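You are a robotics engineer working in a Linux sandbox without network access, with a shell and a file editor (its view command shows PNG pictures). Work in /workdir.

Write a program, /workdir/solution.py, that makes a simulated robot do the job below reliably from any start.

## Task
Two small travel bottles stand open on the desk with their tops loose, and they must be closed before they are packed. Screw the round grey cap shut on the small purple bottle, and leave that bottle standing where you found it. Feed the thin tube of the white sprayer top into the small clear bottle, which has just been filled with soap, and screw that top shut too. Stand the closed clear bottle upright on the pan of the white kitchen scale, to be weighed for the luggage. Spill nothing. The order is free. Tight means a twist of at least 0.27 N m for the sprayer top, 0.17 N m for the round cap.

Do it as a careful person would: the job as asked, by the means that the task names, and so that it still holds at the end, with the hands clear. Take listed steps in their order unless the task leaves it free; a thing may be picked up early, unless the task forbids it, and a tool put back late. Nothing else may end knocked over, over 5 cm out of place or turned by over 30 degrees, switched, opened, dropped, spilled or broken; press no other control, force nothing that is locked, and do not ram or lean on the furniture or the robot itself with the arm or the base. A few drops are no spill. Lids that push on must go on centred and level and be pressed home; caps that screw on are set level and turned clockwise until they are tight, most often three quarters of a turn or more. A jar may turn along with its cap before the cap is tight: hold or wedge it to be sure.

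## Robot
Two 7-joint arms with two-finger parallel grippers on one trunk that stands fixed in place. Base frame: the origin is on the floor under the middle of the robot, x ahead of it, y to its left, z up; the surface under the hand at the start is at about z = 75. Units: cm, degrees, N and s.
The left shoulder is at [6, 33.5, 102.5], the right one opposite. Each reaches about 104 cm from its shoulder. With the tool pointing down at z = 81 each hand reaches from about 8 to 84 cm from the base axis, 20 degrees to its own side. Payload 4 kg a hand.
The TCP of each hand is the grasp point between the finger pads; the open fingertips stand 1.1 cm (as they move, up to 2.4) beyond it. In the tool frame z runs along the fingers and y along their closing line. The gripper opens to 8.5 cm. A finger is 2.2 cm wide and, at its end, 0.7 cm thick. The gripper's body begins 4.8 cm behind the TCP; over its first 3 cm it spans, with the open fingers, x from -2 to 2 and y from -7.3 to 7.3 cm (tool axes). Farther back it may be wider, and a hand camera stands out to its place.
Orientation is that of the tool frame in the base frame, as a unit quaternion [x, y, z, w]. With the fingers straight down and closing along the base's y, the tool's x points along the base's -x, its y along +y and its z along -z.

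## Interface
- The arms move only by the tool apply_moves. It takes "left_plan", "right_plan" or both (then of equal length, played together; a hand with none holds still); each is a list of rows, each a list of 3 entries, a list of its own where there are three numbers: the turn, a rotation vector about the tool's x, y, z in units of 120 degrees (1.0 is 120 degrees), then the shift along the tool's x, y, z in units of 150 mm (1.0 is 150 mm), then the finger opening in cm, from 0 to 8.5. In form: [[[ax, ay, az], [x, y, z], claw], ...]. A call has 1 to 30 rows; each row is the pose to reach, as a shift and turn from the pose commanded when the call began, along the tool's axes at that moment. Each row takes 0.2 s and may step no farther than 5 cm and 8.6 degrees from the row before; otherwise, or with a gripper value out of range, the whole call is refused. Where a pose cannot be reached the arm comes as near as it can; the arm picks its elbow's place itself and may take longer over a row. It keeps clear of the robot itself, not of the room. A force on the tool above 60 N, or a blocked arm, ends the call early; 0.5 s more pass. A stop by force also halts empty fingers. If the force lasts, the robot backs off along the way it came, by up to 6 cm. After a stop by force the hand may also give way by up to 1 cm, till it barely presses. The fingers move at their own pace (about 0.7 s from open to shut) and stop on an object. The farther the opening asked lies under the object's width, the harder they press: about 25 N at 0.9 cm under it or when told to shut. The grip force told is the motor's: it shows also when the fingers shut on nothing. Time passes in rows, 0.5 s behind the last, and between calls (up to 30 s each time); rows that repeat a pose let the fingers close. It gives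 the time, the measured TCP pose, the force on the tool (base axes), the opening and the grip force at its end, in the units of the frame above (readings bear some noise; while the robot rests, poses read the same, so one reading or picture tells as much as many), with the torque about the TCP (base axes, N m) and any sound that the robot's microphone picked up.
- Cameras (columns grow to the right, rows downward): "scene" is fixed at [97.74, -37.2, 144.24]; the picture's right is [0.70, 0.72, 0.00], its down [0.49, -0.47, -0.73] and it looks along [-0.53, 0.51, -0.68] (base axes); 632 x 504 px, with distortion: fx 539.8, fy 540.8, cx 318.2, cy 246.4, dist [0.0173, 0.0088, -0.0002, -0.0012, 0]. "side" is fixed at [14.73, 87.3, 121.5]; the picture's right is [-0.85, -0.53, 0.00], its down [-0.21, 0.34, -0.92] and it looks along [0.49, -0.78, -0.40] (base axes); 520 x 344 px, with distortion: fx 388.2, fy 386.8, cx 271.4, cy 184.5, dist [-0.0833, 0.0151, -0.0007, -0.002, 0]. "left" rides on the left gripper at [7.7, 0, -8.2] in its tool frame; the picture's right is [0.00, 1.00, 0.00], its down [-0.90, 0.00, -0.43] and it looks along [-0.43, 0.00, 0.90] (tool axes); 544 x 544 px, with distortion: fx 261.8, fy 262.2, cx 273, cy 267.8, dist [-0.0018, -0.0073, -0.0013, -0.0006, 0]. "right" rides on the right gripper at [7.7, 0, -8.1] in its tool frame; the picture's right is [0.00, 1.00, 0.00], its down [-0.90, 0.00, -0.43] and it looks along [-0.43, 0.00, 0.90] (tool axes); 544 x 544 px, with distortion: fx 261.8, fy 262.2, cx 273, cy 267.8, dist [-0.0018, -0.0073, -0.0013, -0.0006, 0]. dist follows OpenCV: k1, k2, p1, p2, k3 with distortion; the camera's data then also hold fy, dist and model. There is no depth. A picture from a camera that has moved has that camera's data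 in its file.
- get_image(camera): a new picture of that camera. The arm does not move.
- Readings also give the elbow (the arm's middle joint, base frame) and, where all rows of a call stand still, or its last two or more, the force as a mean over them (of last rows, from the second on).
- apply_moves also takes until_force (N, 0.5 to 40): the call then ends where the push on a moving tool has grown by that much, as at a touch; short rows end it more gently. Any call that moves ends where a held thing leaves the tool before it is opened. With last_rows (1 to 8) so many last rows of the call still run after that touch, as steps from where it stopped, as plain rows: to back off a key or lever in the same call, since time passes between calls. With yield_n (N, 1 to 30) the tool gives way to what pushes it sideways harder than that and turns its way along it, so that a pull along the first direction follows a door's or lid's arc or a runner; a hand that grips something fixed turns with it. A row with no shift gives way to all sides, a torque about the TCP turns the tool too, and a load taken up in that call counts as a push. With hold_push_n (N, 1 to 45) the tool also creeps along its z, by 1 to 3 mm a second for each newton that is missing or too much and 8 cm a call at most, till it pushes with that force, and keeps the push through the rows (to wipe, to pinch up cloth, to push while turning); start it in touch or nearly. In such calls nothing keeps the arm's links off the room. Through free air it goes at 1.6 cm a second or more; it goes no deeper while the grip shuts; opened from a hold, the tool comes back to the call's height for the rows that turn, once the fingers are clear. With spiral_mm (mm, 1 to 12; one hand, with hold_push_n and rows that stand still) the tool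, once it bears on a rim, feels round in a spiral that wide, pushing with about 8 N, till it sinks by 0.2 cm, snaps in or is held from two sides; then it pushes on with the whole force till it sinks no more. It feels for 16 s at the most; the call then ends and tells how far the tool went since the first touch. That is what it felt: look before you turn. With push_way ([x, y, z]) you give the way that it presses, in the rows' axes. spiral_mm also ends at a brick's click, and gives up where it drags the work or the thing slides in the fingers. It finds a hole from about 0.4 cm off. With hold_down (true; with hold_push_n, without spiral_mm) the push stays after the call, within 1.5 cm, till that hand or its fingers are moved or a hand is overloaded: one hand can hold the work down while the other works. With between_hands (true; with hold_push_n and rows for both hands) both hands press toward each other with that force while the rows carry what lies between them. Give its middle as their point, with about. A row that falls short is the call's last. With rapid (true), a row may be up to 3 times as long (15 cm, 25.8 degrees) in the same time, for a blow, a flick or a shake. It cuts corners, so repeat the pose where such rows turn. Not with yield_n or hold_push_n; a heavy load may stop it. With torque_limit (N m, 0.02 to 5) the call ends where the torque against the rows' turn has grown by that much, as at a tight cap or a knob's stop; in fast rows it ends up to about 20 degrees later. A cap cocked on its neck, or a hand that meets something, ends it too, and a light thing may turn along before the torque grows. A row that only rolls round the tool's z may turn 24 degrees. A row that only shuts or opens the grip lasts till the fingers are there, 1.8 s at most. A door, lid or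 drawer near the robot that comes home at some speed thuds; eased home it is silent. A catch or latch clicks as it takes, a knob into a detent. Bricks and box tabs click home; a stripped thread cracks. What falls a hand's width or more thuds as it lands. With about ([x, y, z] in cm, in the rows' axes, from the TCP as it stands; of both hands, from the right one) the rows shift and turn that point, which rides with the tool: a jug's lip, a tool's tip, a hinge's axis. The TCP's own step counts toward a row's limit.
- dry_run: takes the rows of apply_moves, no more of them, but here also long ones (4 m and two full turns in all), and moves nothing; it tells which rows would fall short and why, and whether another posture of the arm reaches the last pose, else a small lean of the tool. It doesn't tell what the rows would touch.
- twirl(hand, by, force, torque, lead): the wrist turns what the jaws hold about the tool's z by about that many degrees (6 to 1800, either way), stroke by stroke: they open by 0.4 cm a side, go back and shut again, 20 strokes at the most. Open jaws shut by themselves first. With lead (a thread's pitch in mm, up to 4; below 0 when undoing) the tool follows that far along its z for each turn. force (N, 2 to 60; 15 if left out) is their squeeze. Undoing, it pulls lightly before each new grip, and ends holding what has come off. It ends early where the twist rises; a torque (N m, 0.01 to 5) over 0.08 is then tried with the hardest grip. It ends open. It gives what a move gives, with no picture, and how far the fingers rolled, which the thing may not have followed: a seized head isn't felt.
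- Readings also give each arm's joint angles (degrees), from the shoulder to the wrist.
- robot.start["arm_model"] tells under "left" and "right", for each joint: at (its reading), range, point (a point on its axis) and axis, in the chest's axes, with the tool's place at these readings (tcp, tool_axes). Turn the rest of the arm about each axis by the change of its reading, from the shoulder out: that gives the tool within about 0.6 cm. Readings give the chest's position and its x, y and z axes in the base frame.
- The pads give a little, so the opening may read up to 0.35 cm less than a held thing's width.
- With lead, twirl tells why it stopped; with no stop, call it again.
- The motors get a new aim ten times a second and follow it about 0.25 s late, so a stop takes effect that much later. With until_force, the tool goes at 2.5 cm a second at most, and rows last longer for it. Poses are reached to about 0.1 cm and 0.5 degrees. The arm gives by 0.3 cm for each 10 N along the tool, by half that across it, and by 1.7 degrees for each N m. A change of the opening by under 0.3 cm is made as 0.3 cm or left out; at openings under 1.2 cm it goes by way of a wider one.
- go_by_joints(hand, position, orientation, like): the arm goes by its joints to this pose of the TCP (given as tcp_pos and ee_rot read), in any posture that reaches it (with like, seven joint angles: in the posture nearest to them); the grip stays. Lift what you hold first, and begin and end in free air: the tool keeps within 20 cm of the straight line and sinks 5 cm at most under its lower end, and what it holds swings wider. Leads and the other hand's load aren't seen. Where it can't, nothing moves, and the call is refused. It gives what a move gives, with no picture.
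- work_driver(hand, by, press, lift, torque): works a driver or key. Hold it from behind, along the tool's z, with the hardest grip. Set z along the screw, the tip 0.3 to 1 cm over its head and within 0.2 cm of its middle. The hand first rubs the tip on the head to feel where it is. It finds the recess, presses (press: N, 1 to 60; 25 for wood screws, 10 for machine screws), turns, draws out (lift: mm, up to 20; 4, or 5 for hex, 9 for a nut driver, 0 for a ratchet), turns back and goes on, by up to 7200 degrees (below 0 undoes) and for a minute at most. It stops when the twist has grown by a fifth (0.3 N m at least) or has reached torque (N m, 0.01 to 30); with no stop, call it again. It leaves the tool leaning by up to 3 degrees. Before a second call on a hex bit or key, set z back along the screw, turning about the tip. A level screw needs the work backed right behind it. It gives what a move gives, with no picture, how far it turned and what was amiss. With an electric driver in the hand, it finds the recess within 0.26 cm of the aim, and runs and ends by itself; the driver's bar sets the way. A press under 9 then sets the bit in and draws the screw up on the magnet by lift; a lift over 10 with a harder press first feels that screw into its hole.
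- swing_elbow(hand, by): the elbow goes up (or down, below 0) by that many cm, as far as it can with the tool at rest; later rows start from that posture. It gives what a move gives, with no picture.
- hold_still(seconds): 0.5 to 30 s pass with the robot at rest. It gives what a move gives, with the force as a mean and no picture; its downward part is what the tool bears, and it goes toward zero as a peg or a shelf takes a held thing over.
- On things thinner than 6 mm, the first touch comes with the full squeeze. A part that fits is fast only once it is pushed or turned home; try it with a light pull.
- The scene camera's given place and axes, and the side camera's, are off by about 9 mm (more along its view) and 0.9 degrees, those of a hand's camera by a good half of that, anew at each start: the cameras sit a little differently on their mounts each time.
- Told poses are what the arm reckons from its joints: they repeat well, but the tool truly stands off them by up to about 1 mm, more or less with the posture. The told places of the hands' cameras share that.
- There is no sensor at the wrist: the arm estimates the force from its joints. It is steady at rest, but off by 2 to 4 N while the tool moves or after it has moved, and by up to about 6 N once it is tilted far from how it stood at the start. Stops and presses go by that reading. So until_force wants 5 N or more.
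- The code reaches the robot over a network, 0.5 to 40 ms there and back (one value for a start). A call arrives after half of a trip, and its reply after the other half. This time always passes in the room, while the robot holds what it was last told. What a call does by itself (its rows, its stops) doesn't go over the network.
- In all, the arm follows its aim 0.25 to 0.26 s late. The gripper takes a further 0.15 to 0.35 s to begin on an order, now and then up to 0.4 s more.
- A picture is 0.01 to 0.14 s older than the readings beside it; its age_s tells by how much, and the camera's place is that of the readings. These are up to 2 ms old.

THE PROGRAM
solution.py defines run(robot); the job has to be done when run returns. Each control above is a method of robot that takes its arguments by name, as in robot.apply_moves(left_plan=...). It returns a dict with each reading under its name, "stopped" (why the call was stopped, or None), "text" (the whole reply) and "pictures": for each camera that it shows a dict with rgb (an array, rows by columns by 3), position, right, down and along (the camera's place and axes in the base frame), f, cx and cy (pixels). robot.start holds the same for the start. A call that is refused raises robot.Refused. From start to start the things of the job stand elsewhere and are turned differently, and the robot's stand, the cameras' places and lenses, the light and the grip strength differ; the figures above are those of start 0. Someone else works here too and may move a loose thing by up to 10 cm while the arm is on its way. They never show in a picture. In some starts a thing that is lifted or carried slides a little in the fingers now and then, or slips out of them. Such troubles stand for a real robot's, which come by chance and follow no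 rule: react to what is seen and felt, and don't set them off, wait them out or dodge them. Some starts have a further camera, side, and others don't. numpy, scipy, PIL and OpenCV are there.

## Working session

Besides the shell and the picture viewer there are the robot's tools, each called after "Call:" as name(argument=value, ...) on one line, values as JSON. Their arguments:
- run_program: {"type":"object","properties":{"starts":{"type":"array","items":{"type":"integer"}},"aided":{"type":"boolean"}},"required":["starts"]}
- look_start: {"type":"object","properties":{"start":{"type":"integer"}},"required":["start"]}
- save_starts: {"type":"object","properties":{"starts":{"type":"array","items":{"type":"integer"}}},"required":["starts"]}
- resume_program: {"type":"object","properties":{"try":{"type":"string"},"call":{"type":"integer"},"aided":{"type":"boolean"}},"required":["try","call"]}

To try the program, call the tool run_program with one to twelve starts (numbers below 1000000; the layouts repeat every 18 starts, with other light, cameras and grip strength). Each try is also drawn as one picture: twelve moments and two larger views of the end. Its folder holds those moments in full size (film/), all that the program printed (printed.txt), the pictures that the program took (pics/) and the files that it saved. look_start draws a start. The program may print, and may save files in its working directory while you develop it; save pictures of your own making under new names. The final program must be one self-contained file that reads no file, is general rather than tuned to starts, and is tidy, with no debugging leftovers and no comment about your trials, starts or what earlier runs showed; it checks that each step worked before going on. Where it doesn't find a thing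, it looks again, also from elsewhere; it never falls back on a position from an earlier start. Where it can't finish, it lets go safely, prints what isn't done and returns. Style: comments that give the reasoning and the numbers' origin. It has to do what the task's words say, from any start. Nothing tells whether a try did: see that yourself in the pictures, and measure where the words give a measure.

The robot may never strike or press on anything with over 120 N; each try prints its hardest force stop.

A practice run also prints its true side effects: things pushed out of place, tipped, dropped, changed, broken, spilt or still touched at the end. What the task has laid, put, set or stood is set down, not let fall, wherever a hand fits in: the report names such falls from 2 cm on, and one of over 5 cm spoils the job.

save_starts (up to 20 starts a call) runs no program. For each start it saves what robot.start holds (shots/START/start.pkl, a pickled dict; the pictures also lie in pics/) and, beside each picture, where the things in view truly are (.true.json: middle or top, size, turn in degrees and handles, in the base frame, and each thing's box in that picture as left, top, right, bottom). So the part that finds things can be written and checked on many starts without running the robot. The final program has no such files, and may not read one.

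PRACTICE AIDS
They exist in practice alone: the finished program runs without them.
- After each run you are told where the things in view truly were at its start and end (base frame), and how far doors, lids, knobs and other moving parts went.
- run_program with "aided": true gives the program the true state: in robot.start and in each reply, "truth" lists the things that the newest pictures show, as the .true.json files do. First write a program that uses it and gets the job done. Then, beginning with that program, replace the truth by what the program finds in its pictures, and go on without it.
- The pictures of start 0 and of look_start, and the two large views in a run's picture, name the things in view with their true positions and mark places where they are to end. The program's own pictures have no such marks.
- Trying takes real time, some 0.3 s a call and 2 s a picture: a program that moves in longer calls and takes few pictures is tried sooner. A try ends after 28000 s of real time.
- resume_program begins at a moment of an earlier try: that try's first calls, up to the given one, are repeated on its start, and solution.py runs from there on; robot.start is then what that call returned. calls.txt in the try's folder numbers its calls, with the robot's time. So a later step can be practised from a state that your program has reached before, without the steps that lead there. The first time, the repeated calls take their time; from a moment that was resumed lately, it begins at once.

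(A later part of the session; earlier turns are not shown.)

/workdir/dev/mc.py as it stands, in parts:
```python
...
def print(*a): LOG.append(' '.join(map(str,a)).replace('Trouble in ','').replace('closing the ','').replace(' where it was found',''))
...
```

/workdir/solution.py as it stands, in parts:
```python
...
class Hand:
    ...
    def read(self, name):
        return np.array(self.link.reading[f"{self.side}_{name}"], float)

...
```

```bash
cd /workdir; cat src/p4_plan.py
```

```text
# ------------------------------------------------------------------------------------------------
# Planning: which hand does what, and from which side
# ------------------------------------------------------------------------------------------------

STROKE = 80.0           # of the wrist; a longer one would swing the knuckles into the holder's camera
CAP_GRIP = 1.3          # fingertips this far above the cap's rim stay clear of the holder's fingers

Station = namedtuple("Station", "cost holder worker hold")


def lifted(pose, boxes):
    """The pose raised till the whole hand is at SAFE_HEIGHT."""
    lowest = (box_points(boxes, 2) @ pose.R.T + pose.p)[:, 2].min()
    return shifted(pose, max(0.0, DESK + SAFE_HEIGHT - lowest) * UP)


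def side_route(place, azimuth, pitch, height):
    """Down to a grasp on a bottle's side, with the bottle 1 cm beyond the TCP, mid pad."""
    R = aim(azimuth, pitch)
    grasp = Pose(place + height * UP - R[:, 2], R)
    return [lifted(shifted(grasp, -5.0 * R[:, 2]), hand_boxes(Bottle.OPEN)),
            shifted(grasp, -4.0 * R[:, 2] + 2.5 * UP), grasp]


def cap_route(pose, azimuth):
    grasp = Pose(pose.p + (CAP_GRIP + fingertip(2 * Cap.radius)) * UP, aim(azimuth, 90))
    return [shifted(grasp, SAFE_HEIGHT * UP), shifted(grasp, 4.0 * UP), grasp]


def sprayer_route(pose, way, lean, by_hood):
    """Down to the collar, or to the hood where the collar is hemmed in.

    The hand leans by lean toward the hood (below 0, toward the tube). With way 1 its camera is on
    the tube's side, with -1 opposite.
    """
    level = unit(pose.R[:, 2] * [1, 1, 0])
    R, a = aim(azimuth_of(way * level), 90 - way * lean), np.radians(lean)
    # The pads' lower corner stops 0.25 over the desk. Their front corner goes so far that they
    # cover the collar, or stays just behind it.
    front = pose.p + level * (-1.05 if by_hood else 0.95 + lean / 100)
    front[2] = pose.p[2] - Sprayer.rest.p[2] + 0.25 + 2.2 * max(np.sin(a), 0.0)
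    grasp = Pose(front - R @ [way * 1.1, 0, fingertip(2 * Sprayer.radius)], R)
    back = abs(lean) / 9
    return [shifted(grasp, -back * R[:, 2] + (SAFE_HEIGHT - back * np.cos(a)) * UP),
            shifted(grasp, -3.0 * R[:, 2] + 1.5 * UP), grasp]


def pick_routes(top, pose, anyhow):
    """Routes to a top that lies at that pose, each with its cost."""
    if isinstance(top, Cap):
        return [(cap_route(pose, azimuth), 0.0) for azimuth in range(-180, 180, 30)]
    if anyhow:
        return [(sprayer_route(pose, way, lean, by_hood), 2.0 * by_hood + abs(lean) / 15)
                for lean in (-35, -20, 5, 20, 35, 45) for way in (1, -1) for by_hood in {False, lean > 0}]
    # A lean of about 45 degrees leaves the hand a good slope both here and over the bottle.
    # The hood is only pushed on, so it is no handle for setting the top on.
    return [(sprayer_route(pose, 1, lean, False), cost) for lean, cost in ((45, 0.0), (37, 0.6))]


def placing(in_hand, place, axis, R):
    """The tool pose, with axes as near to R as can be, that has a held thing at place and along axis."""
    now = R @ in_hand.R[:, 2]
    hinge = np.cross(now, axis)
    R = turn(unit(hinge + 1e-12) * np.degrees(np.arctan2(np.linalg.norm(hinge), now @ axis))) @ R
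    return Pose(place - R @ in_hand.p, R)


def feed_route(in_hand, place, azimuth):
    """With the tube down from over the bottle to the seat, and away along the fingers' own line.

    The hand has tipped over for this, so its camera is underneath and sees the tube and the mouth.
    """
    tube = in_hand.R[:, 2]
    R = aim(azimuth + 180, np.degrees(np.arctan2(tube[2], -tube[0])))
    seat = placing(in_hand, place + Sprayer.seat.p, -UP, R)
    return [shifted(seat, (SAFE_HEIGHT + Sprayer.TUBE) * UP - Sprayer.seat.p), seat, *way_off(seat)]


def way_off(seat):
    away = shifted(seat, -3.5 * seat.R[:, 2] + 1.0 * UP)
    return [shifted(seat, 1.0 * UP), away, lifted(away, hand_boxes(4.0))]


def screw_route(place, holder_azimuth):
    """From above down to the top and through one stroke, with the camera away from the holder."""
    first, last = (aim(holder_azimuth + s * STROKE / 2, 90) for s in (1, -1))
    return [Pose(place + 17.0 * UP, first), Pose(place + 9.3 * UP, first),
            Pose(place + 9.3 * UP, last), Pose(place + 17.0 * UP, last)]


def look_routes(place):
    """Poses that have the place 26 below the camera and 20 degrees up its picture, clear of the fingers."""
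    routes = []
    for pitch in (60, 72, 85):
        for azimuth in (0, -30, 30):
            R = aim(azimuth, pitch)
            camera = place + 26.0 * (UP - heading(azimuth) / np.tan(np.radians(pitch + 5.5)))
            routes.append([Pose(camera - R @ [7.7, 0, -8.15], R)] * 2)
    return routes


class Planner:
    def __init__(self, hands, things, scale):
        self.hands, self.things, self.scale = hands, things, scale
        self.on_desk = []           # places seen bare, or where things have stood: the desk lies between them

    def room(self, skip=(), arm=None):
        """The things but those in skip and those in a hand; with arm, also that arm and what it holds."""
        held = [hand.held for hand in self.hands if hand is not arm]
        things = [thing for thing in self.things if thing not in skip and thing not in held]
        room = Room(np.vstack([thing.points() for thing in things]), scale=self.scale)
        return room if arm is None else room.with_arm(arm.chain, arm.joints, arm.opening)

    def inside(self, place):
        """How far a place lies inside the part of the desk that is known."""
        known = self.on_desk + [t.place for t in self.things if t.place is not None]
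        if self.scale.place is not None:
            known = known + list((self.scale.points() + self.scale.place) / 2)      # it may overhang
        hull = cv2.convexHull(np.array(known, np.float32)[:, :2].copy())
        return cv2.pointPolygonTest(hull, (float(place[0]), float(place[1])), True)

    def picks(self, hand, top, room, anyhow=False):
        """Ways to take the top so that it can be set on its bottle, or with anyhow in whatever way."""
        routes, costs = zip(*pick_routes(top, top.pose, anyhow))
        return hand.choose(routes, hand_boxes(top.OPEN), room, costs)

    def feeds(self, hand, in_hand, place, holder_azimuth, room):
        """Ways to feed the tube in; at right angles to the holder the two cameras tell the most."""
        angles = [sign * angle for sign in (1, -1) for angle in (90, 105, 120, 135, 150)]
        routes = [feed_route(in_hand, place, holder_azimuth + angle) for angle in angles]
        costs = [(abs(angle) - 90) / 60 for angle in angles]
        return hand.choose(routes, hand_boxes(3.6), room, costs, margin=0.5)

    def station(self, bottle, place, good_enough=3.0):
        """The easiest way to close the bottle at that place, or None."""
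        top, others = bottle.top, self.room(skip=[bottle])
        room = Room(np.vstack([others.points, bottle.hull + place]), scale=others.scale)
        emptied = self.room(skip=[bottle, top])
        # (pitch, height): the flatter the holder, the more room above; the plug under it needs 1.2.
        grips = [(22, 3.1, 0.0)] + ([] if isinstance(top, Sprayer) else [(20, 4.7, 2.0)])
        kinds = [(azimuth, *grip) for azimuth in range(-110, 111, 10) for grip in grips]
        routes = [side_route(place, *kind[:3]) for kind in kinds]
        best = None
        for holder in self.hands:
            worker = holder.other
            upright = [screw_route(place, azimuth) for azimuth in (-60, 60)]
            if not worker.choose(upright, hand_boxes(4.2), Room([])):
                continue
            if not bottle.capped and not self.picks(worker, top, room):
                continue
            for hold in holder.choose(routes, hand_boxes(Bottle.OPEN), room, [k[3] for k in kinds]):
                if best and (hold.cost >= best.cost or best.cost < good_enough):
                    break
                arm = (holder.chain, hold.last, 2 * bottle.radius)
                cost = hold.cost + self.work(worker, bottle, place, kinds[hold.index][0],
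                                             room.with_arm(*arm), emptied, emptied.with_arm(*arm))
                if cost < (best.cost if best else np.inf):
                    best = Station(cost, holder, worker, hold)
        return best

    def screws(self, hand, place, holder_azimuth, emptied, beside_holder):
        # How the two hands lie to each other is fixed and leaves room; only the arms need checking.
        room = Room(emptied.points, beside_holder.balls, emptied.scale)
        return hand.choose([screw_route(place, holder_azimuth)], hand_boxes(4.2), room)

    def work(self, hand, bottle, place, holder_azimuth, room, emptied, beside_holder):
        """What the second hand's part costs with the holder in place."""
        screws = self.screws(hand, place, holder_azimuth, emptied, beside_holder)
        top = bottle.top
        if not screws or bottle.capped:
            return screws[0].cost if screws else np.inf
        for pick in self.picks(hand, top, room):
            if not isinstance(top, Sprayer):
                return screws[0].cost + pick.cost
            feeds = self.feeds(hand, seen_from(pick.route[-1], top.pose), place, holder_azimuth, beside_holder)
            if feeds:
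                return screws[0].cost + pick.cost + feeds[0].cost
        return np.inf

    def free_spots(self, thing, xs):
        """Places on the known desk with room round them, each with a cost: the way there and the crowding."""
        points = self.room(skip=[thing]).points
        for spot in (np.array([x, y, DESK]) for x in xs for y in range(-32, 33, 4)):
            free = np.linalg.norm(points[:, :2] - spot[:2], axis=1).min()
            if free > 5.5 and self.inside(spot) > -1.0 and floor_under(spot, self.scale, 4.0) == DESK:
                yield spot, np.linalg.norm(spot - thing.place) / 15 - min(free, 12) / 4

    def work_spots(self, bottle):
        """Free places where the bottle can be closed, the best first; both arms reach (56, 0) best."""
        spots = [(cost + np.linalg.norm(spot[:2] - [56, 0]) / 12, *spot)
                 for spot, cost in self.free_spots(bottle, range(44, 72, 4))
                 if np.linalg.norm(spot - bottle.place) > 2]
        found = []
        for cost, *spot in sorted(spots)[:24]:
            station = self.station(bottle, np.array(spot), good_enough=5.0)
            if station:
                found.append((station.cost + cost, *spot))
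            if len(found) >= 3:
                break
        return [np.array(spot) for _, *spot in sorted(found)]

    def relay(self, bottle):
        """For a top that lies awkwardly: a hand, its plans to take it and lay it down, and its pose there; or None."""
        top = bottle.top
        was, room, emptied = top.pose, self.room(), self.room(skip=[top])
        yaws = range(-60, 61, 20) if isinstance(top, Sprayer) else (0,)
        spots = [(spot, yaw, cost) for spot, cost in self.free_spots(top, range(56, 77, 4)) for yaw in yaws]
        poses = [top.lying(np.append(spot[:2], yaw), None) for spot, yaw, _ in spots]
        takes = [(hand, take) for hand in self.hands for take in self.picks(hand, top, room, anyhow=True)[:3]]
        routes = [pick_routes(top, pose, False)[6 * isinstance(top, Cap)][0] for pose in poses]
        handy = [plan for hand in self.hands
                 for plan in hand.choose(routes, hand_boxes(top.OPEN), emptied, [cost for *_, cost in spots])]
        for plan in sorted(handy, key=lambda plan: plan.cost)[:12]:
            pose = poses[plan.index]
            for hand, take in sorted(takes, key=lambda pair: pair[1].cost):
                route = [carried(pose, seen_from(was, step)) for step in take.route]
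                lays = hand.choose([route], hand_boxes(top.OPEN), emptied)
                if lays:
                    top.pose = pose
                    helps = self.station(bottle, bottle.place) or self.work_spots(bottle)
                    top.pose = was
                    if helps:
                        return hand, take, lays[0], pose
                    break
        return None

    def far_spots(self, bottle, place):
        """Free places for a bottle that must be out of the way of that place, the best first."""
        spots = [(cost - min(np.linalg.norm(spot - place), 25) / 3, *spot)
                 for spot, cost in self.free_spots(bottle, range(44, 72, 4))]
        return [np.array(spot) for _, *spot in sorted(spots)[:6]]

    def carries(self, hand, bottle, grasp, posture, goal, turns, room, high=False):
        """Ways to carry the bottle upright to goal: low, so that it stays standing if it slips."""
        start, points = bottle.place, room.points
        aside = np.cross(UP, unit(goal - start + 1e-6))
        on_scale = max(start[2], goal[2]) > DESK + 1
        # At 3.4 it still clears the scale when it has slid down in the fingers by a centimetre or so.
        heights = [3.4, 4.4] if on_scale else [1.2, 3.4, 4.4]
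        for height in [SAFE_HEIGHT] if high else heights:
            routes, costs = [], []
            for part, offset in [(0.5, 0)] + [(t, s * d) for d in (6, 12, 19) for s in (1, -1) for t in (0.25, 0.5, 0.75)]:
                corners = np.array([start, start + part * (goal - start) + offset * aside, goal])
                corners[:, 2] = DESK + height
                line = np.vstack([np.linspace(a, b, 25) for a, b in zip(corners, corners[1:])])
                tall = points[points[:, 2] > DESK + height - 1.3]
                gaps = np.linalg.norm(line[:, None, :2] - tall[:, :2], axis=2).min(1, initial=99) - bottle.radius
                if gaps.min() < min(1.5, gaps[0] - 0.1, gaps[-1] - 0.1) or self.inside(corners[1]) < -3:
                    continue
                for by in turns:
                    poses = [Pose(at + turn(t * by * UP) @ (grasp.p - start), turn(t * by * UP) @ grasp.R)
                             for at, t in zip([*corners, goal], (0, part, 1, 1))]
                    back = shifted(poses[-1], -4.0 * poses[-1].R[:, 2] + 2.5 * UP)
                    routes.append([grasp, *poses, back, lifted(back, hand_boxes(Bottle.OPEN))])
                    costs.append(abs(offset) / 10 + abs(by) / 90 + height / 3)
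                if len(routes) >= 5 * len(turns):
                    break
            plans = hand.choose(routes, hand_boxes(Bottle.OPEN), room, costs, start=posture)
            if plans:
                return plans
        return []

    def removal(self, bottle, goal, turns, high):
        """The hand and the grasp that take the bottle to goal most easily, or None."""
        kinds = [(azimuth, pitch, cost) for azimuth in range(-75, 76, 15)
                 for pitch, cost in ((40, 0.0), (30, 0.3), (50, 0.5), (22, 1.0))]
        routes = [side_route(bottle.place, azimuth, pitch, 4.0) for azimuth, pitch, _ in kinds]
        # The clutter stands at the back of the desk, so a grasp from the front is the safest.
        costs = [cost + (azimuth / 60) ** 2 for azimuth, _, cost in kinds]
        room, emptied = self.room(), self.room(skip=[bottle])
        grasps = [(plan.cost, i, plan.index, plan) for i, hand in enumerate(self.hands)
                  for plan in hand.choose(routes, hand_boxes(Bottle.OPEN), room, costs)[:8]]
        best = None
        for cost, i, _, plan in sorted(grasps):
            if best and cost + 1.5 > best[0]:
                break
            hand = self.hands[i]
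            carries = self.carries(hand, bottle, plan.route[-1], plan.last, goal, turns,
                                   emptied.with_arm(hand.other.chain, hand.other.rest_posture, WIDE), high)
            if carries and (not best or cost + carries[0].cost < best[0]):
                best = (cost + carries[0].cost, hand, plan)
        return best and best[1:]
```

```bash
cd /workdir; sed -n 1,250p src/p5_job.py
```

```text
# ------------------------------------------------------------------------------------------------
# The job
# ------------------------------------------------------------------------------------------------

ANY_TURN = (0, -25, 25, -50, 50, -75, 75)      # of a carried bottle about its own axis
ATTEMPTS = 6            # for each stage
EMPTY = 1.2             # fingers that have shut farther hold none of the things
PITCH = 2.5             # mm a turn, of both threads
# Where to feel for a top's seat: the collar has only 0.15 of play on the neck.
PROBES = np.vstack([circles(0.0, [0], 1), circles(0.2, [0], 6), circles(0.0, [0], 1), circles(0.4, [0], 12)])
# Places to look at, for the left hand; the right one takes their mirror images. A picture takes in
# 50 by 30 of the desk, so each place within the arms' reach shows in four or more.
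LOOKS = [(46, 26), (63, 26), (80, 24), (80, -6), (63, -6), (46, -6)]
MORE_LOOKS = [(38, 8), (38, 40), (55, 42), (72, 40), (88, 8), (72, 8), (55, 8)]


class Job:
    def __init__(self, robot):
        self.link = Link(robot)
        self.hands = left, right = [Hand(self.link, side) for side in ("left", "right")]
        left.other, right.other = right, left
        self.cap, self.sprayer, self.scale = Cap(), Sprayer(), Scale()
        self.purple, self.clear = purple_bottle(self.cap), clear_bottle(self.sprayer)
        self.things = [self.scale, self.purple, self.clear, self.sprayer, self.cap]
        self.planner = Planner(self.hands, self.things, self.scale)
        self.eyes = Eyes(self.link, self.scale)
        self.purple_home = None     # where the purple bottle belongs, once it has been moved

    # ---- getting about

    def boxes(self, hand):
        boxes = hand_boxes(hand.opening)
        if hand.held is self.sprayer:
            tube = (hand.in_hand.p + np.outer(np.linspace(0, Sprayer.TUBE, 5), hand.in_hand.R[:, 2])) * [1, 0, 1]
            boxes = np.vstack([boxes, np.stack([tube - [0.6, 0, 0.6], tube + 0.6], 1)])
        return boxes

    def travel(self, hand, plan):
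        other = hand.other
        if not other.way_out:
            try:
                self.park(other)
            except Setback:         # this hand may be what hems it in
                self.park(hand)
                self.park(other)
        hand.travel(plan.route[0], plan.first, self.boxes(hand), self.planner.room(arm=other))

    def park(self, hand):
        if np.linalg.norm(hand.pose.p - hand.rest.p) > 3:
            hand.travel(hand.rest, hand.rest_posture, self.boxes(hand), self.planner.room(arm=hand.other))

    def descend(self, hand, goal, **options):
        hand.way_out.append(hand.pose)
        hand.move(goal, **options)

    def withdraw(self, hand):
        way, hand.way_out = hand.way_out[::-1], []
        if way:
            hand.move(*way)

    def touch_down(self, hand, goal):
        """Lower the hand to goal or till it bears on something; gives how far it stayed above."""
        for _ in range(8):
            before, way = hand.pose.p[2], between(hand.pose, goal, 0.2, 2)
            stopped = hand.play(hand.rows(way[:30]), until_force=8)
            # The force reads up to 4 N off while the arm moves, so a stop counts once it recurs.
            if stopped and (hand.pose.p[2] - goal.p[2] < 0.45 or before - hand.pose.p[2] < 0.15):
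                break
            if not stopped and len(way) <= 30:
                break
        return hand.pose.p[2] - goal.p[2]

    # ---- looking

    def look(self, hand, place):
        """A list with a view of the place from above, or an empty one if this hand cannot get there."""
        room = self.planner.room(arm=hand.other) if hand.other.way_out else Room([])
        for plan in hand.choose(look_routes(place), self.boxes(hand), room, [0.0, 0.5, 0.5] * 3)[:2]:
            try:
                self.travel(hand, plan)
            except Refusal:
                continue
            return [self.eyes.shoot(hand)]
        return []

    def survey(self):
        """Find all things afresh; if one is missing, look again from other places."""
        seated = [bottle.top for bottle in (self.purple, self.clear) if bottle.capped]
        sought = [thing for thing in self.things if thing not in seated]
        views = []
        for places, leniency in ((LOOKS, 1.0), (MORE_LOOKS, 0.85)):
            for hand, side in zip(self.hands, (1, -1)):
                if hand.asked < WIDE:
                    hand.grip(WIDE)
                own = [view for x, y in places for view in self.look(hand, np.array([x, side * y, DESK]))]
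                self.eyes.calibrate(hand, own)
                views += own
            self.planner.on_desk += bare_desk(views)
            self.eyes.find(sought, views, leniency)
            missing = [thing for thing in sought if thing.pose is None]
            if not missing:
                return
            for thing in missing:
                if isinstance(thing, Top):      # it may have rolled
                    thing.forget()

    def check_scale(self):
        """See from above, with the nearer of the free hands, that the scale is still where it was."""
        for hand in sorted(self.hands, key=lambda hand: np.linalg.norm(hand.pose.p - self.scale.place)):
            views = [] if hand.held else self.look(hand, self.scale.place)
            if views:
                self.eyes.confirm(self.scale, views)
                return

    def need(self, *things):
        for thing in things:
            if thing.pose is None:
                raise Unfinished(f"the {thing.name} is nowhere to be seen")

    # ---- taking and carrying

    def grasp(self, hand, thing, plan):
        """Go down the plan's route, looking before each leg, and shut the fingers on the thing."""
        planned = thing.pose
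        hand.grip(thing.OPEN)
        self.travel(hand, plan)
        views = []
        for leg, goal in enumerate(plan.route[1:] + plan.route[-1:]):
            arrived = leg == len(plan.route) - 1
            views.append(self.eyes.shoot(hand))
            self.eyes.confirm(thing, views, insist=not arrived)     # from so near, a top hides its bottle
            goal = carried(thing.pose, seen_from(planned, goal))
            if not arrived:
                self.descend(hand, goal, step=2.0)
            elif np.linalg.norm(goal.p - hand.pose.p) > 0.1:
                hand.move(goal)
        if not thing.WIDTHS[0] < hand.grip(0) < thing.WIDTHS[1]:
            hand.grip(thing.OPEN)
            self.eyes.doubts += [(thing, thing.row(thing.pose)[:2])] * 2
            raise Setback(f"the fingers did not shut on the {thing.name}")
        p, R = seen_from(hand.pose, thing.pose)
        # The pads have centred it and turned it into their plane.
        R = turn(np.degrees(np.cross(R[:, 2], unit(R[:, 2] * [1, 0, 1])))) @ R
        hand.held, hand.in_hand, hand.taken_by = thing, Pose(p * [1, 0, 1], R), plan
        self.planner.on_desk.append(thing.place)

    def hold(self, hand, bottle, plan):
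        self.grasp(hand, bottle, plan)
        self.eyes.sight_stood(hand)

    def let_go(self, hand):
        wider = Bottle.OPEN if isinstance(hand.held, Bottle) else min(hand.opening + 1.6, WIDE)
        hand.held = None
        hand.grip(wider)
        self.withdraw(hand)

    def leave(self, hand):
        """Let go of a thing that has been set down, and see that it stays."""
        thing = hand.held
        self.let_go(hand)
        self.eyes.confirm(thing, [self.eyes.shoot(hand)])

    def carry(self, hand, bottle, plan, goal):
        _, *way, down, back, up = plan.route
        hand.way_out = [lifted(hand.pose, self.boxes(hand))]
        hand.move(way[0], step=0.7)
        for pose in way[1:]:
            hand.way_out = []
            hand.move(pose, step=1.6, angle=5)
        self.eyes.sight_carried(hand)
        down = placing(hand.in_hand, goal, UP, down.R)
        hand.move(Pose(np.append(down.p[:2], max(hand.pose.p[2], down.p[2] + 0.6)), down.R))
        # Feel for the floor right down to the desk, in case the scale has been moved away.
        floor = DESK - 0.7 + self.touch_down(hand, shifted(down, (DESK - 0.7 - goal[2]) * UP))
        note("floor", floor - goal[2])
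        bottle.pose = Pose(goal, np.eye(3))
        hand.way_out = [up, back]
        if abs(floor - goal[2]) > 0.9:
            self.let_go(hand)
            raise Setback(f"the {bottle.name} did not come to stand where it should")
        self.leave(hand)

    def carry_on(self, hand, bottle, goal, turns, high=False):
        """Carry the held bottle to goal and stand it there, if this grasp allows."""
        other = hand.other
        self.park(other)
        plans = self.planner.carries(hand, bottle, hand.pose, hand.joints, goal, turns,
                                     self.planner.room(arm=other), high)
        if plans:
            self.carry(hand, bottle, plans[0], goal)
        return bool(plans)

    def remove(self, bottle, goals):
        """Take the bottle to the first of the goals that can be got to, and tell whether there was one."""
        turns = (0,) if bottle is self.purple else ANY_TURN     # the purple one is to end as it stood
        for high in (False, True):
            for goal in goals:
                found = self.planner.removal(bottle, goal, turns, high)
                if found:
                    hand, plan = found
                    self.hold(hand, bottle, plan)
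                    if bottle is self.purple and self.purple_home is None:
                        self.purple_home = bottle.place
                    if not self.carry_on(hand, bottle, goal, turns, high):
                        raise hand.dead_end(f"no way for the {bottle.name}")
                    return True
        return False

    # ---- closing a bottle

    def close(self, bottle):
        """Close the bottle where it stands if both hands get at it there, else at a free spot."""
        if bottle.top.pose is None and bottle.turned is not None:
            bottle.capped = True        # a top that was lost on its way may well have fallen onto the neck
        self.need(*[bottle] if bottle.capped else [bottle, bottle.top])
        station, moves = self.planner.station(bottle, bottle.place), 0
        while not station:
            if moves == 4 or not self.make_room(bottle):
                raise Unfinished(f"no two hands get at the {bottle.name} and its top")
            station, moves = self.planner.station(bottle, bottle.place), moves + 1
        holder, worker = station.holder, station.worker
        self.hold(holder, bottle, station.hold)
        if not bottle.capped:
            bottle.turned = 0.0
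            (self.set_cap if bottle is self.purple else self.feed_sprayer)(worker, holder, bottle)
        if not worker.way_out:
            self.reach_top(worker, holder, bottle)
        self.screw(worker, bottle)
        self.park(worker)
        return holder

    def make_room(self, bottle):
        """Take the bottle to where both hands get at it. Failing that, lay its top elsewhere, or else
        set aside a bottle that hems them in. Tells whether anything could be done."""
        if self.remove(bottle, self.planner.work_spots(bottle)):
            return True
        relay = not bottle.capped and self.planner.relay(bottle)
        if relay:
            hand, take, lay, pose = relay
            self.pick(hand, bottle.top, take)
            hand.taken_by, bottle.top.pose = lay, pose
            self.put_down(hand)
            self.leave(hand)
            return True
        place = bottle.place if bottle.capped else bottle.top.place
        near = [other for other in (self.purple, self.clear)        # within the length of a hand
                if other.pose is not None and 0 < np.linalg.norm(other.place - place) < 18]
        return any(self.remove(other, self.planner.far_spots(other, place))
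                   for other in sorted(near, key=lambda other: np.linalg.norm(other.place - place)))
```

```bash
cd /workdir; sed -n 251,480p src/p5_job.py
```

```text
    def pick(self, hand, top, plan):
        self.grasp(hand, top, plan)
        hand.way_out[1:] = [shifted(hand.pose, 3.0 * UP)]
        self.withdraw(hand)

    def screw_plan(self, hand, holder, bottle):
        plans = self.planner.screws(hand, bottle.place, azimuth_of(holder.pose.R[:, 2]),
                                    self.planner.room(skip=[bottle.top]), self.planner.room(arm=holder))
        if not plans:
            raise holder.dead_end(f"no way to the top of the {bottle.name}")
        return plans[0]

    def lower_top(self, hand, holder, bottle, R, gaps):
        """Bring the held top down by those gaps over its seat, aiming anew with both cameras at each."""
        def over(gap):
            return placing(hand.in_hand, bottle.place + bottle.top.seat.p + gap * UP, bottle.top.seat.R[:, 2], R)

        for gap in gaps:
            self.descend(hand, over(gap), step=1.0)
            for _ in range(3):
                self.eyes.sight_top(hand, holder)
                off = np.linalg.norm(over(gap).p - hand.pose.p)
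                if off > 0.05:
                    hand.move(over(gap), step=1.0)
                if off < 0.5:
                    break
        hand.way_out.append(hand.pose)
        self.feel_for_seat(hand, over(0.0))
        bottle.capped, hand.held = True, None
        bottle.top.forget()

    def feel_for_seat(self, hand, seat):
        """Lower the top onto the neck. If it stays on the rim, try again a little to the sides."""
        rim = -np.inf
        for k, aside in enumerate(PROBES):
            if k:
                hand.move(shifted(hand.pose, 0.9 * UP), shifted(hand.pose, 0.9 * UP + aside - PROBES[k - 1]), step=0.5)
            height = self.touch_down(hand, shifted(seat, aside - 0.4 * UP)) - 0.4
            note("short", aside.round(2), "%.2f" % height)
            # On the rim the cap stands 0.85 over its seat and the collar 0.55; heights are seen to 0.2.
            if height > 1.5 or hand.opening < hand.held.WIDTHS[0]:
                break
            if height < max(0.27, rim - 0.35):
                return
            rim = max(rim, height)
        raise Setback(f"the {hand.held.name} does not go on")

    def set_cap(self, hand, holder, bottle):
        screw = self.screw_plan(hand, holder, bottle)
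        picks = self.planner.picks(hand, self.cap, self.planner.room(arm=holder))
        if not picks:
            raise holder.dead_end("no way to take the round cap")
        self.pick(hand, self.cap, picks[0])
        self.travel(hand, screw)
        self.lower_top(hand, holder, bottle, screw.route[0].R, (3.0,))      # lower down the cap hides the neck
        hand.way_out = [shifted(hand.pose, 7.5 * UP)]

    def feed_sprayer(self, hand, holder, bottle):
        room = self.planner.room(skip=[self.sprayer, bottle], arm=holder)
        for pick in self.planner.picks(hand, self.sprayer, self.planner.room(arm=holder)):
            feeds = self.planner.feeds(hand, seen_from(pick.route[-1], self.sprayer.pose), bottle.place,
                                       azimuth_of(holder.pose.R[:, 2]), room)
            if feeds:
                break
        else:
            raise holder.dead_end("no way to feed the tube in")
        self.pick(hand, self.sprayer, pick)
        self.travel(hand, feeds[0])
        entry = bottle.mouth + Sprayer.TUBE - Sprayer.seat.p[2]         # the tube's tip is level with the mouth
        self.lower_top(hand, holder, bottle, feeds[0].route[0].R, (entry + 2.0, entry + 0.7))
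        hand.way_out = way_off(hand.pose)[::-1]
        hand.grip(hand.opening + 1.1)
        self.withdraw(hand)

    def reach_top(self, hand, holder, bottle):
        """Take the top that sits on the bottle from above; its width tells that it is there."""
        top, plan = bottle.top, self.screw_plan(hand, holder, bottle)
        hand.grip(Cap.OPEN)
        self.travel(hand, plan)
        self.descend(hand, Pose(bottle.place + 12.5 * UP, plan.route[0].R))
        hand.asked = 2 * top.radius + 1.2
        # The fingertips go to the collar's lower rim, or to CAP_GRIP over the cap's.
        tips = top.seat.p[2] + (CAP_GRIP - 0.3 if top is self.cap else -0.7)
        hand.move(Pose(bottle.place + (tips + fingertip(2 * top.radius)) * UP, plan.route[0].R), step=1.0)
        hand.way_out = [shifted(hand.pose, 7.5 * UP)]
        if hand.grip(0) < 2 * top.radius - 0.35:       # the bare necks are 0.6 or more narrower
            bottle.capped, bottle.turned = False, None
            raise Setback(f"the {top.name} is not on its bottle")

    def stroke(self, hand, first, way, twist):
        """Turn the top by one stroke, on (way 1) or off (-1), and roll the open hand back to first.

        Gives how far the fingers turned, and whether the twist stopped them.
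        """
        if way < 0:
            hand.roll(STROKE)
        reply = self.link.call("twirl", hand=hand.side, by=way * STROKE, force=15, torque=twist, lead=way * PITCH)
        hand.asked = hand.opening
        if reply["stopped"] and "twist" not in reply["stopped"]:
            raise Setback(f"the {hand.side} hand was stopped: {reply['stopped']}")
        back = turn_between(hand.pose.R, first.R)[2]
        if abs(back) > 20:
            hand.roll(back)
        return reply["fingers rolled"], bool(reply["stopped"])

    def screw(self, hand, bottle):
        """Turn the top stroke by stroke till the twist has stopped the wrist several times in a row."""
        top, first = bottle.top, hand.pose
        twist, firm = top.TWIST, 0
        for _ in range(18):
            rolled, stopped = self.stroke(hand, first, 1, twist)
            bottle.turned += rolled
            firm = 0 if not stopped else firm + 1 if rolled < 25 else 1
            note("stroke", bottle.turned, rolled, stopped, twist)
            if firm == top.PULLS:
                break
            # Past the thread's end it is the bottle that turns: a weak grip holds it to about 0.4 N m.
            if rolled >= 25 and bottle.turned > top.THREAD + STROKE:
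                twist = max(twist - 0.04, 0.8 * top.TWIST)
        else:
            raise Setback(f"the {top.name} does not get tight")
        if bottle.turned < top.THREAD / 2:
            for _ in range(int(bottle.turned / STROKE) + 2):    # back off, so that it drops level
                self.stroke(hand, first, -1, 1.5 * twist)
            bottle.turned = 0.0
            raise Setback(f"the {top.name} went on askew")
        bottle.tight = True
        self.withdraw(hand)

    # ---- the stages

    def close_purple(self):
        if not self.purple.tight:
            self.leave(self.close(self.purple))
        self.need(self.purple)

    def put_back(self):
        """Bring the purple bottle back to where it was found, if it had to be moved."""
        if self.purple_home is not None:
            self.need(self.purple)
            if np.linalg.norm(self.purple.place - self.purple_home) > 1:
                if not self.remove(self.purple, [self.purple_home]):
                    raise Unfinished("no hand can take it there")
            self.purple_home = None

    def close_clear(self):
        """The holder keeps the bottle, so that it can go straight on to the scale."""
        if not self.clear.tight:
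            self.close(self.clear)

    def weigh(self):
        if not self.clear.tight:
            raise Unfinished("it is not closed")
        self.need(self.clear, self.scale)
        if np.linalg.norm(self.clear.place - self.scale.pan) > 3:
            self.check_scale()
            holder = next((hand for hand in self.hands if hand.held), None)
            if not holder or not self.carry_on(holder, self.clear, self.scale.pan, ANY_TURN):
                self.release()
                if not self.remove(self.clear, [self.scale.pan]):
                    raise Unfinished("no hand can take it there")
            self.check_scale()

    def put_down(self, hand):
        """Set down what the hand still holds: a bottle where it is, a top where it came from."""
        if isinstance(hand.held, Bottle):
            foot = carried(hand.pose, hand.in_hand).p
            height = foot[2] - floor_under(foot, self.scale, hand.held.radius)
            hand.held.pose = Pose(foot - height * UP, np.eye(3))
            if height > 0.2 and hand.opening > EMPTY:
                self.touch_down(hand, shifted(hand.pose, -(height + 0.3) * UP))
            back = shifted(hand.pose, -4.0 * hand.pose.R[:, 2] + 2.5 * UP)
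            hand.way_out = hand.way_out or [lifted(back, hand_boxes(Bottle.OPEN)), back]
        elif hand.opening < EMPTY:
            hand.held.forget()
        else:
            self.withdraw(hand)
            self.travel(hand, hand.taken_by)
            self.descend(hand, shifted(hand.taken_by.route[-1], 2.0 * UP))
            self.touch_down(hand, hand.taken_by.route[-1])

    def release(self):
        """Empty both hands and lift them clear, the one that works on a top first."""
        for hand in sorted(self.hands, key=lambda hand: isinstance(hand.held, Bottle)):
            for _ in range(3):
                try:
                    if hand.held:
                        self.put_down(hand)
                    if hand.held or hand.way_out:
                        self.let_go(hand)
                    if lifted(hand.pose, self.boxes(hand)).p[2] > hand.pose.p[2] + 1.5:
                        hand.move(lifted(hand.pose, self.boxes(hand)))
                    break
                except Setback as trouble:
                    print("While letting go:", trouble)

    def run(self):
        goals = {self.close_purple: "closing the purple bottle",
                 self.put_back: "standing the purple bottle where it was found",
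                 self.close_clear: "closing the clear bottle",
                 self.weigh: "standing the clear bottle on the scale"}
        surveyed, reasons = False, {}
        for stage in (self.close_purple, self.put_back, self.close_clear, self.weigh, self.put_back):
            for _ in range(ATTEMPTS):
                try:
                    if not surveyed:
                        self.survey()
                    surveyed, reasons[stage] = True, None
                    stage()
                    break
                except (Setback, Unfinished) as trouble:
                    print(f"Trouble in {goals[stage]}: {trouble}")
                    surveyed, reasons[stage] = False, str(trouble)
                    self.release()
                    if isinstance(trouble, Unfinished):
                        break
        self.release()
        for stage, reason in reasons.items():
            if reason:
                print(f"Not done: {goals[stage]} ({reason})")


def run(robot):
    Job(robot).run()
```

```bash
cd /workdir; cp -r src src_old_v4; python - <<'E'
import sys
sys.path.insert(0,'/workdir/dev')
from ed import *
import inspect; print(inspect.getsource(sub))
E
cat > dev/unused.py <<'E'
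import ast,sys,collections
src=open('/workdir/solution.py').read(); t=ast.parse(src)
loads=collections.Counter()
for n in ast.walk(t):
    if isinstance(n,ast.Name) and isinstance(n.ctx,ast.Load): loads[n.id]+=1
    if isinstance(n,ast.Attribute) and isinstance(n.ctx,ast.Load): loads[n.attr]+=1
for n in ast.walk(t):
    if isinstance(n,(ast.FunctionDef,ast.ClassDef)) and not loads[n.name] and not n.name.startswith('__'): print('unused def',n.name,n.lineno)
    if isinstance(n,ast.Attribute) and isinstance(n.ctx,ast.Store) and not loads[n.attr]: print('unused attr',n.attr,n.lineno)
    if isinstance(n,ast.Name) and isinstance(n.ctx,ast.Store) and not loads[n.id] and n.id!='_': print('unused name',n.id,n.lineno)
for f in ast.walk(t):
    if isinstance(f,ast.FunctionDef):
        L={n.id for n in ast.walk(f) if isinstance(n,ast.Name) and isinstance(n.ctx,ast.Load)}
        S={n.id for n in ast.walk(f) if isinstance(n,ast.Name) and isinstance(n.ctx,ast.Store)}|{a.arg for a in f.args.args}
        for s in S-L-{'_','self'}: print('unused local',f.name,s,f.lineno)
for i,l in enumerate(src.split('\n'),1):
    if len(l)>120: print('long',i,len(l))
    if l!=l.rstrip(): print('trail',i)
print(len(src.split('\n')),'lines')
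E
python dev/unused.py; grep -n "note\b\|err(" solution.py
```

```text
def sub(f,*pairs):
    f='/workdir/src/'+f; s=open(f).read()
    for a,b in pairs:
        assert s.count(a)==1,(f,a,s.count(a))
        s=s.replace(a,b)
    open(f,'w').write(s)

unused local sight_stood fit 1023
unused local sight_carried fit 1033
long 643 122
long 933 122
long 991 122
long 1311 123
1825 lines
```

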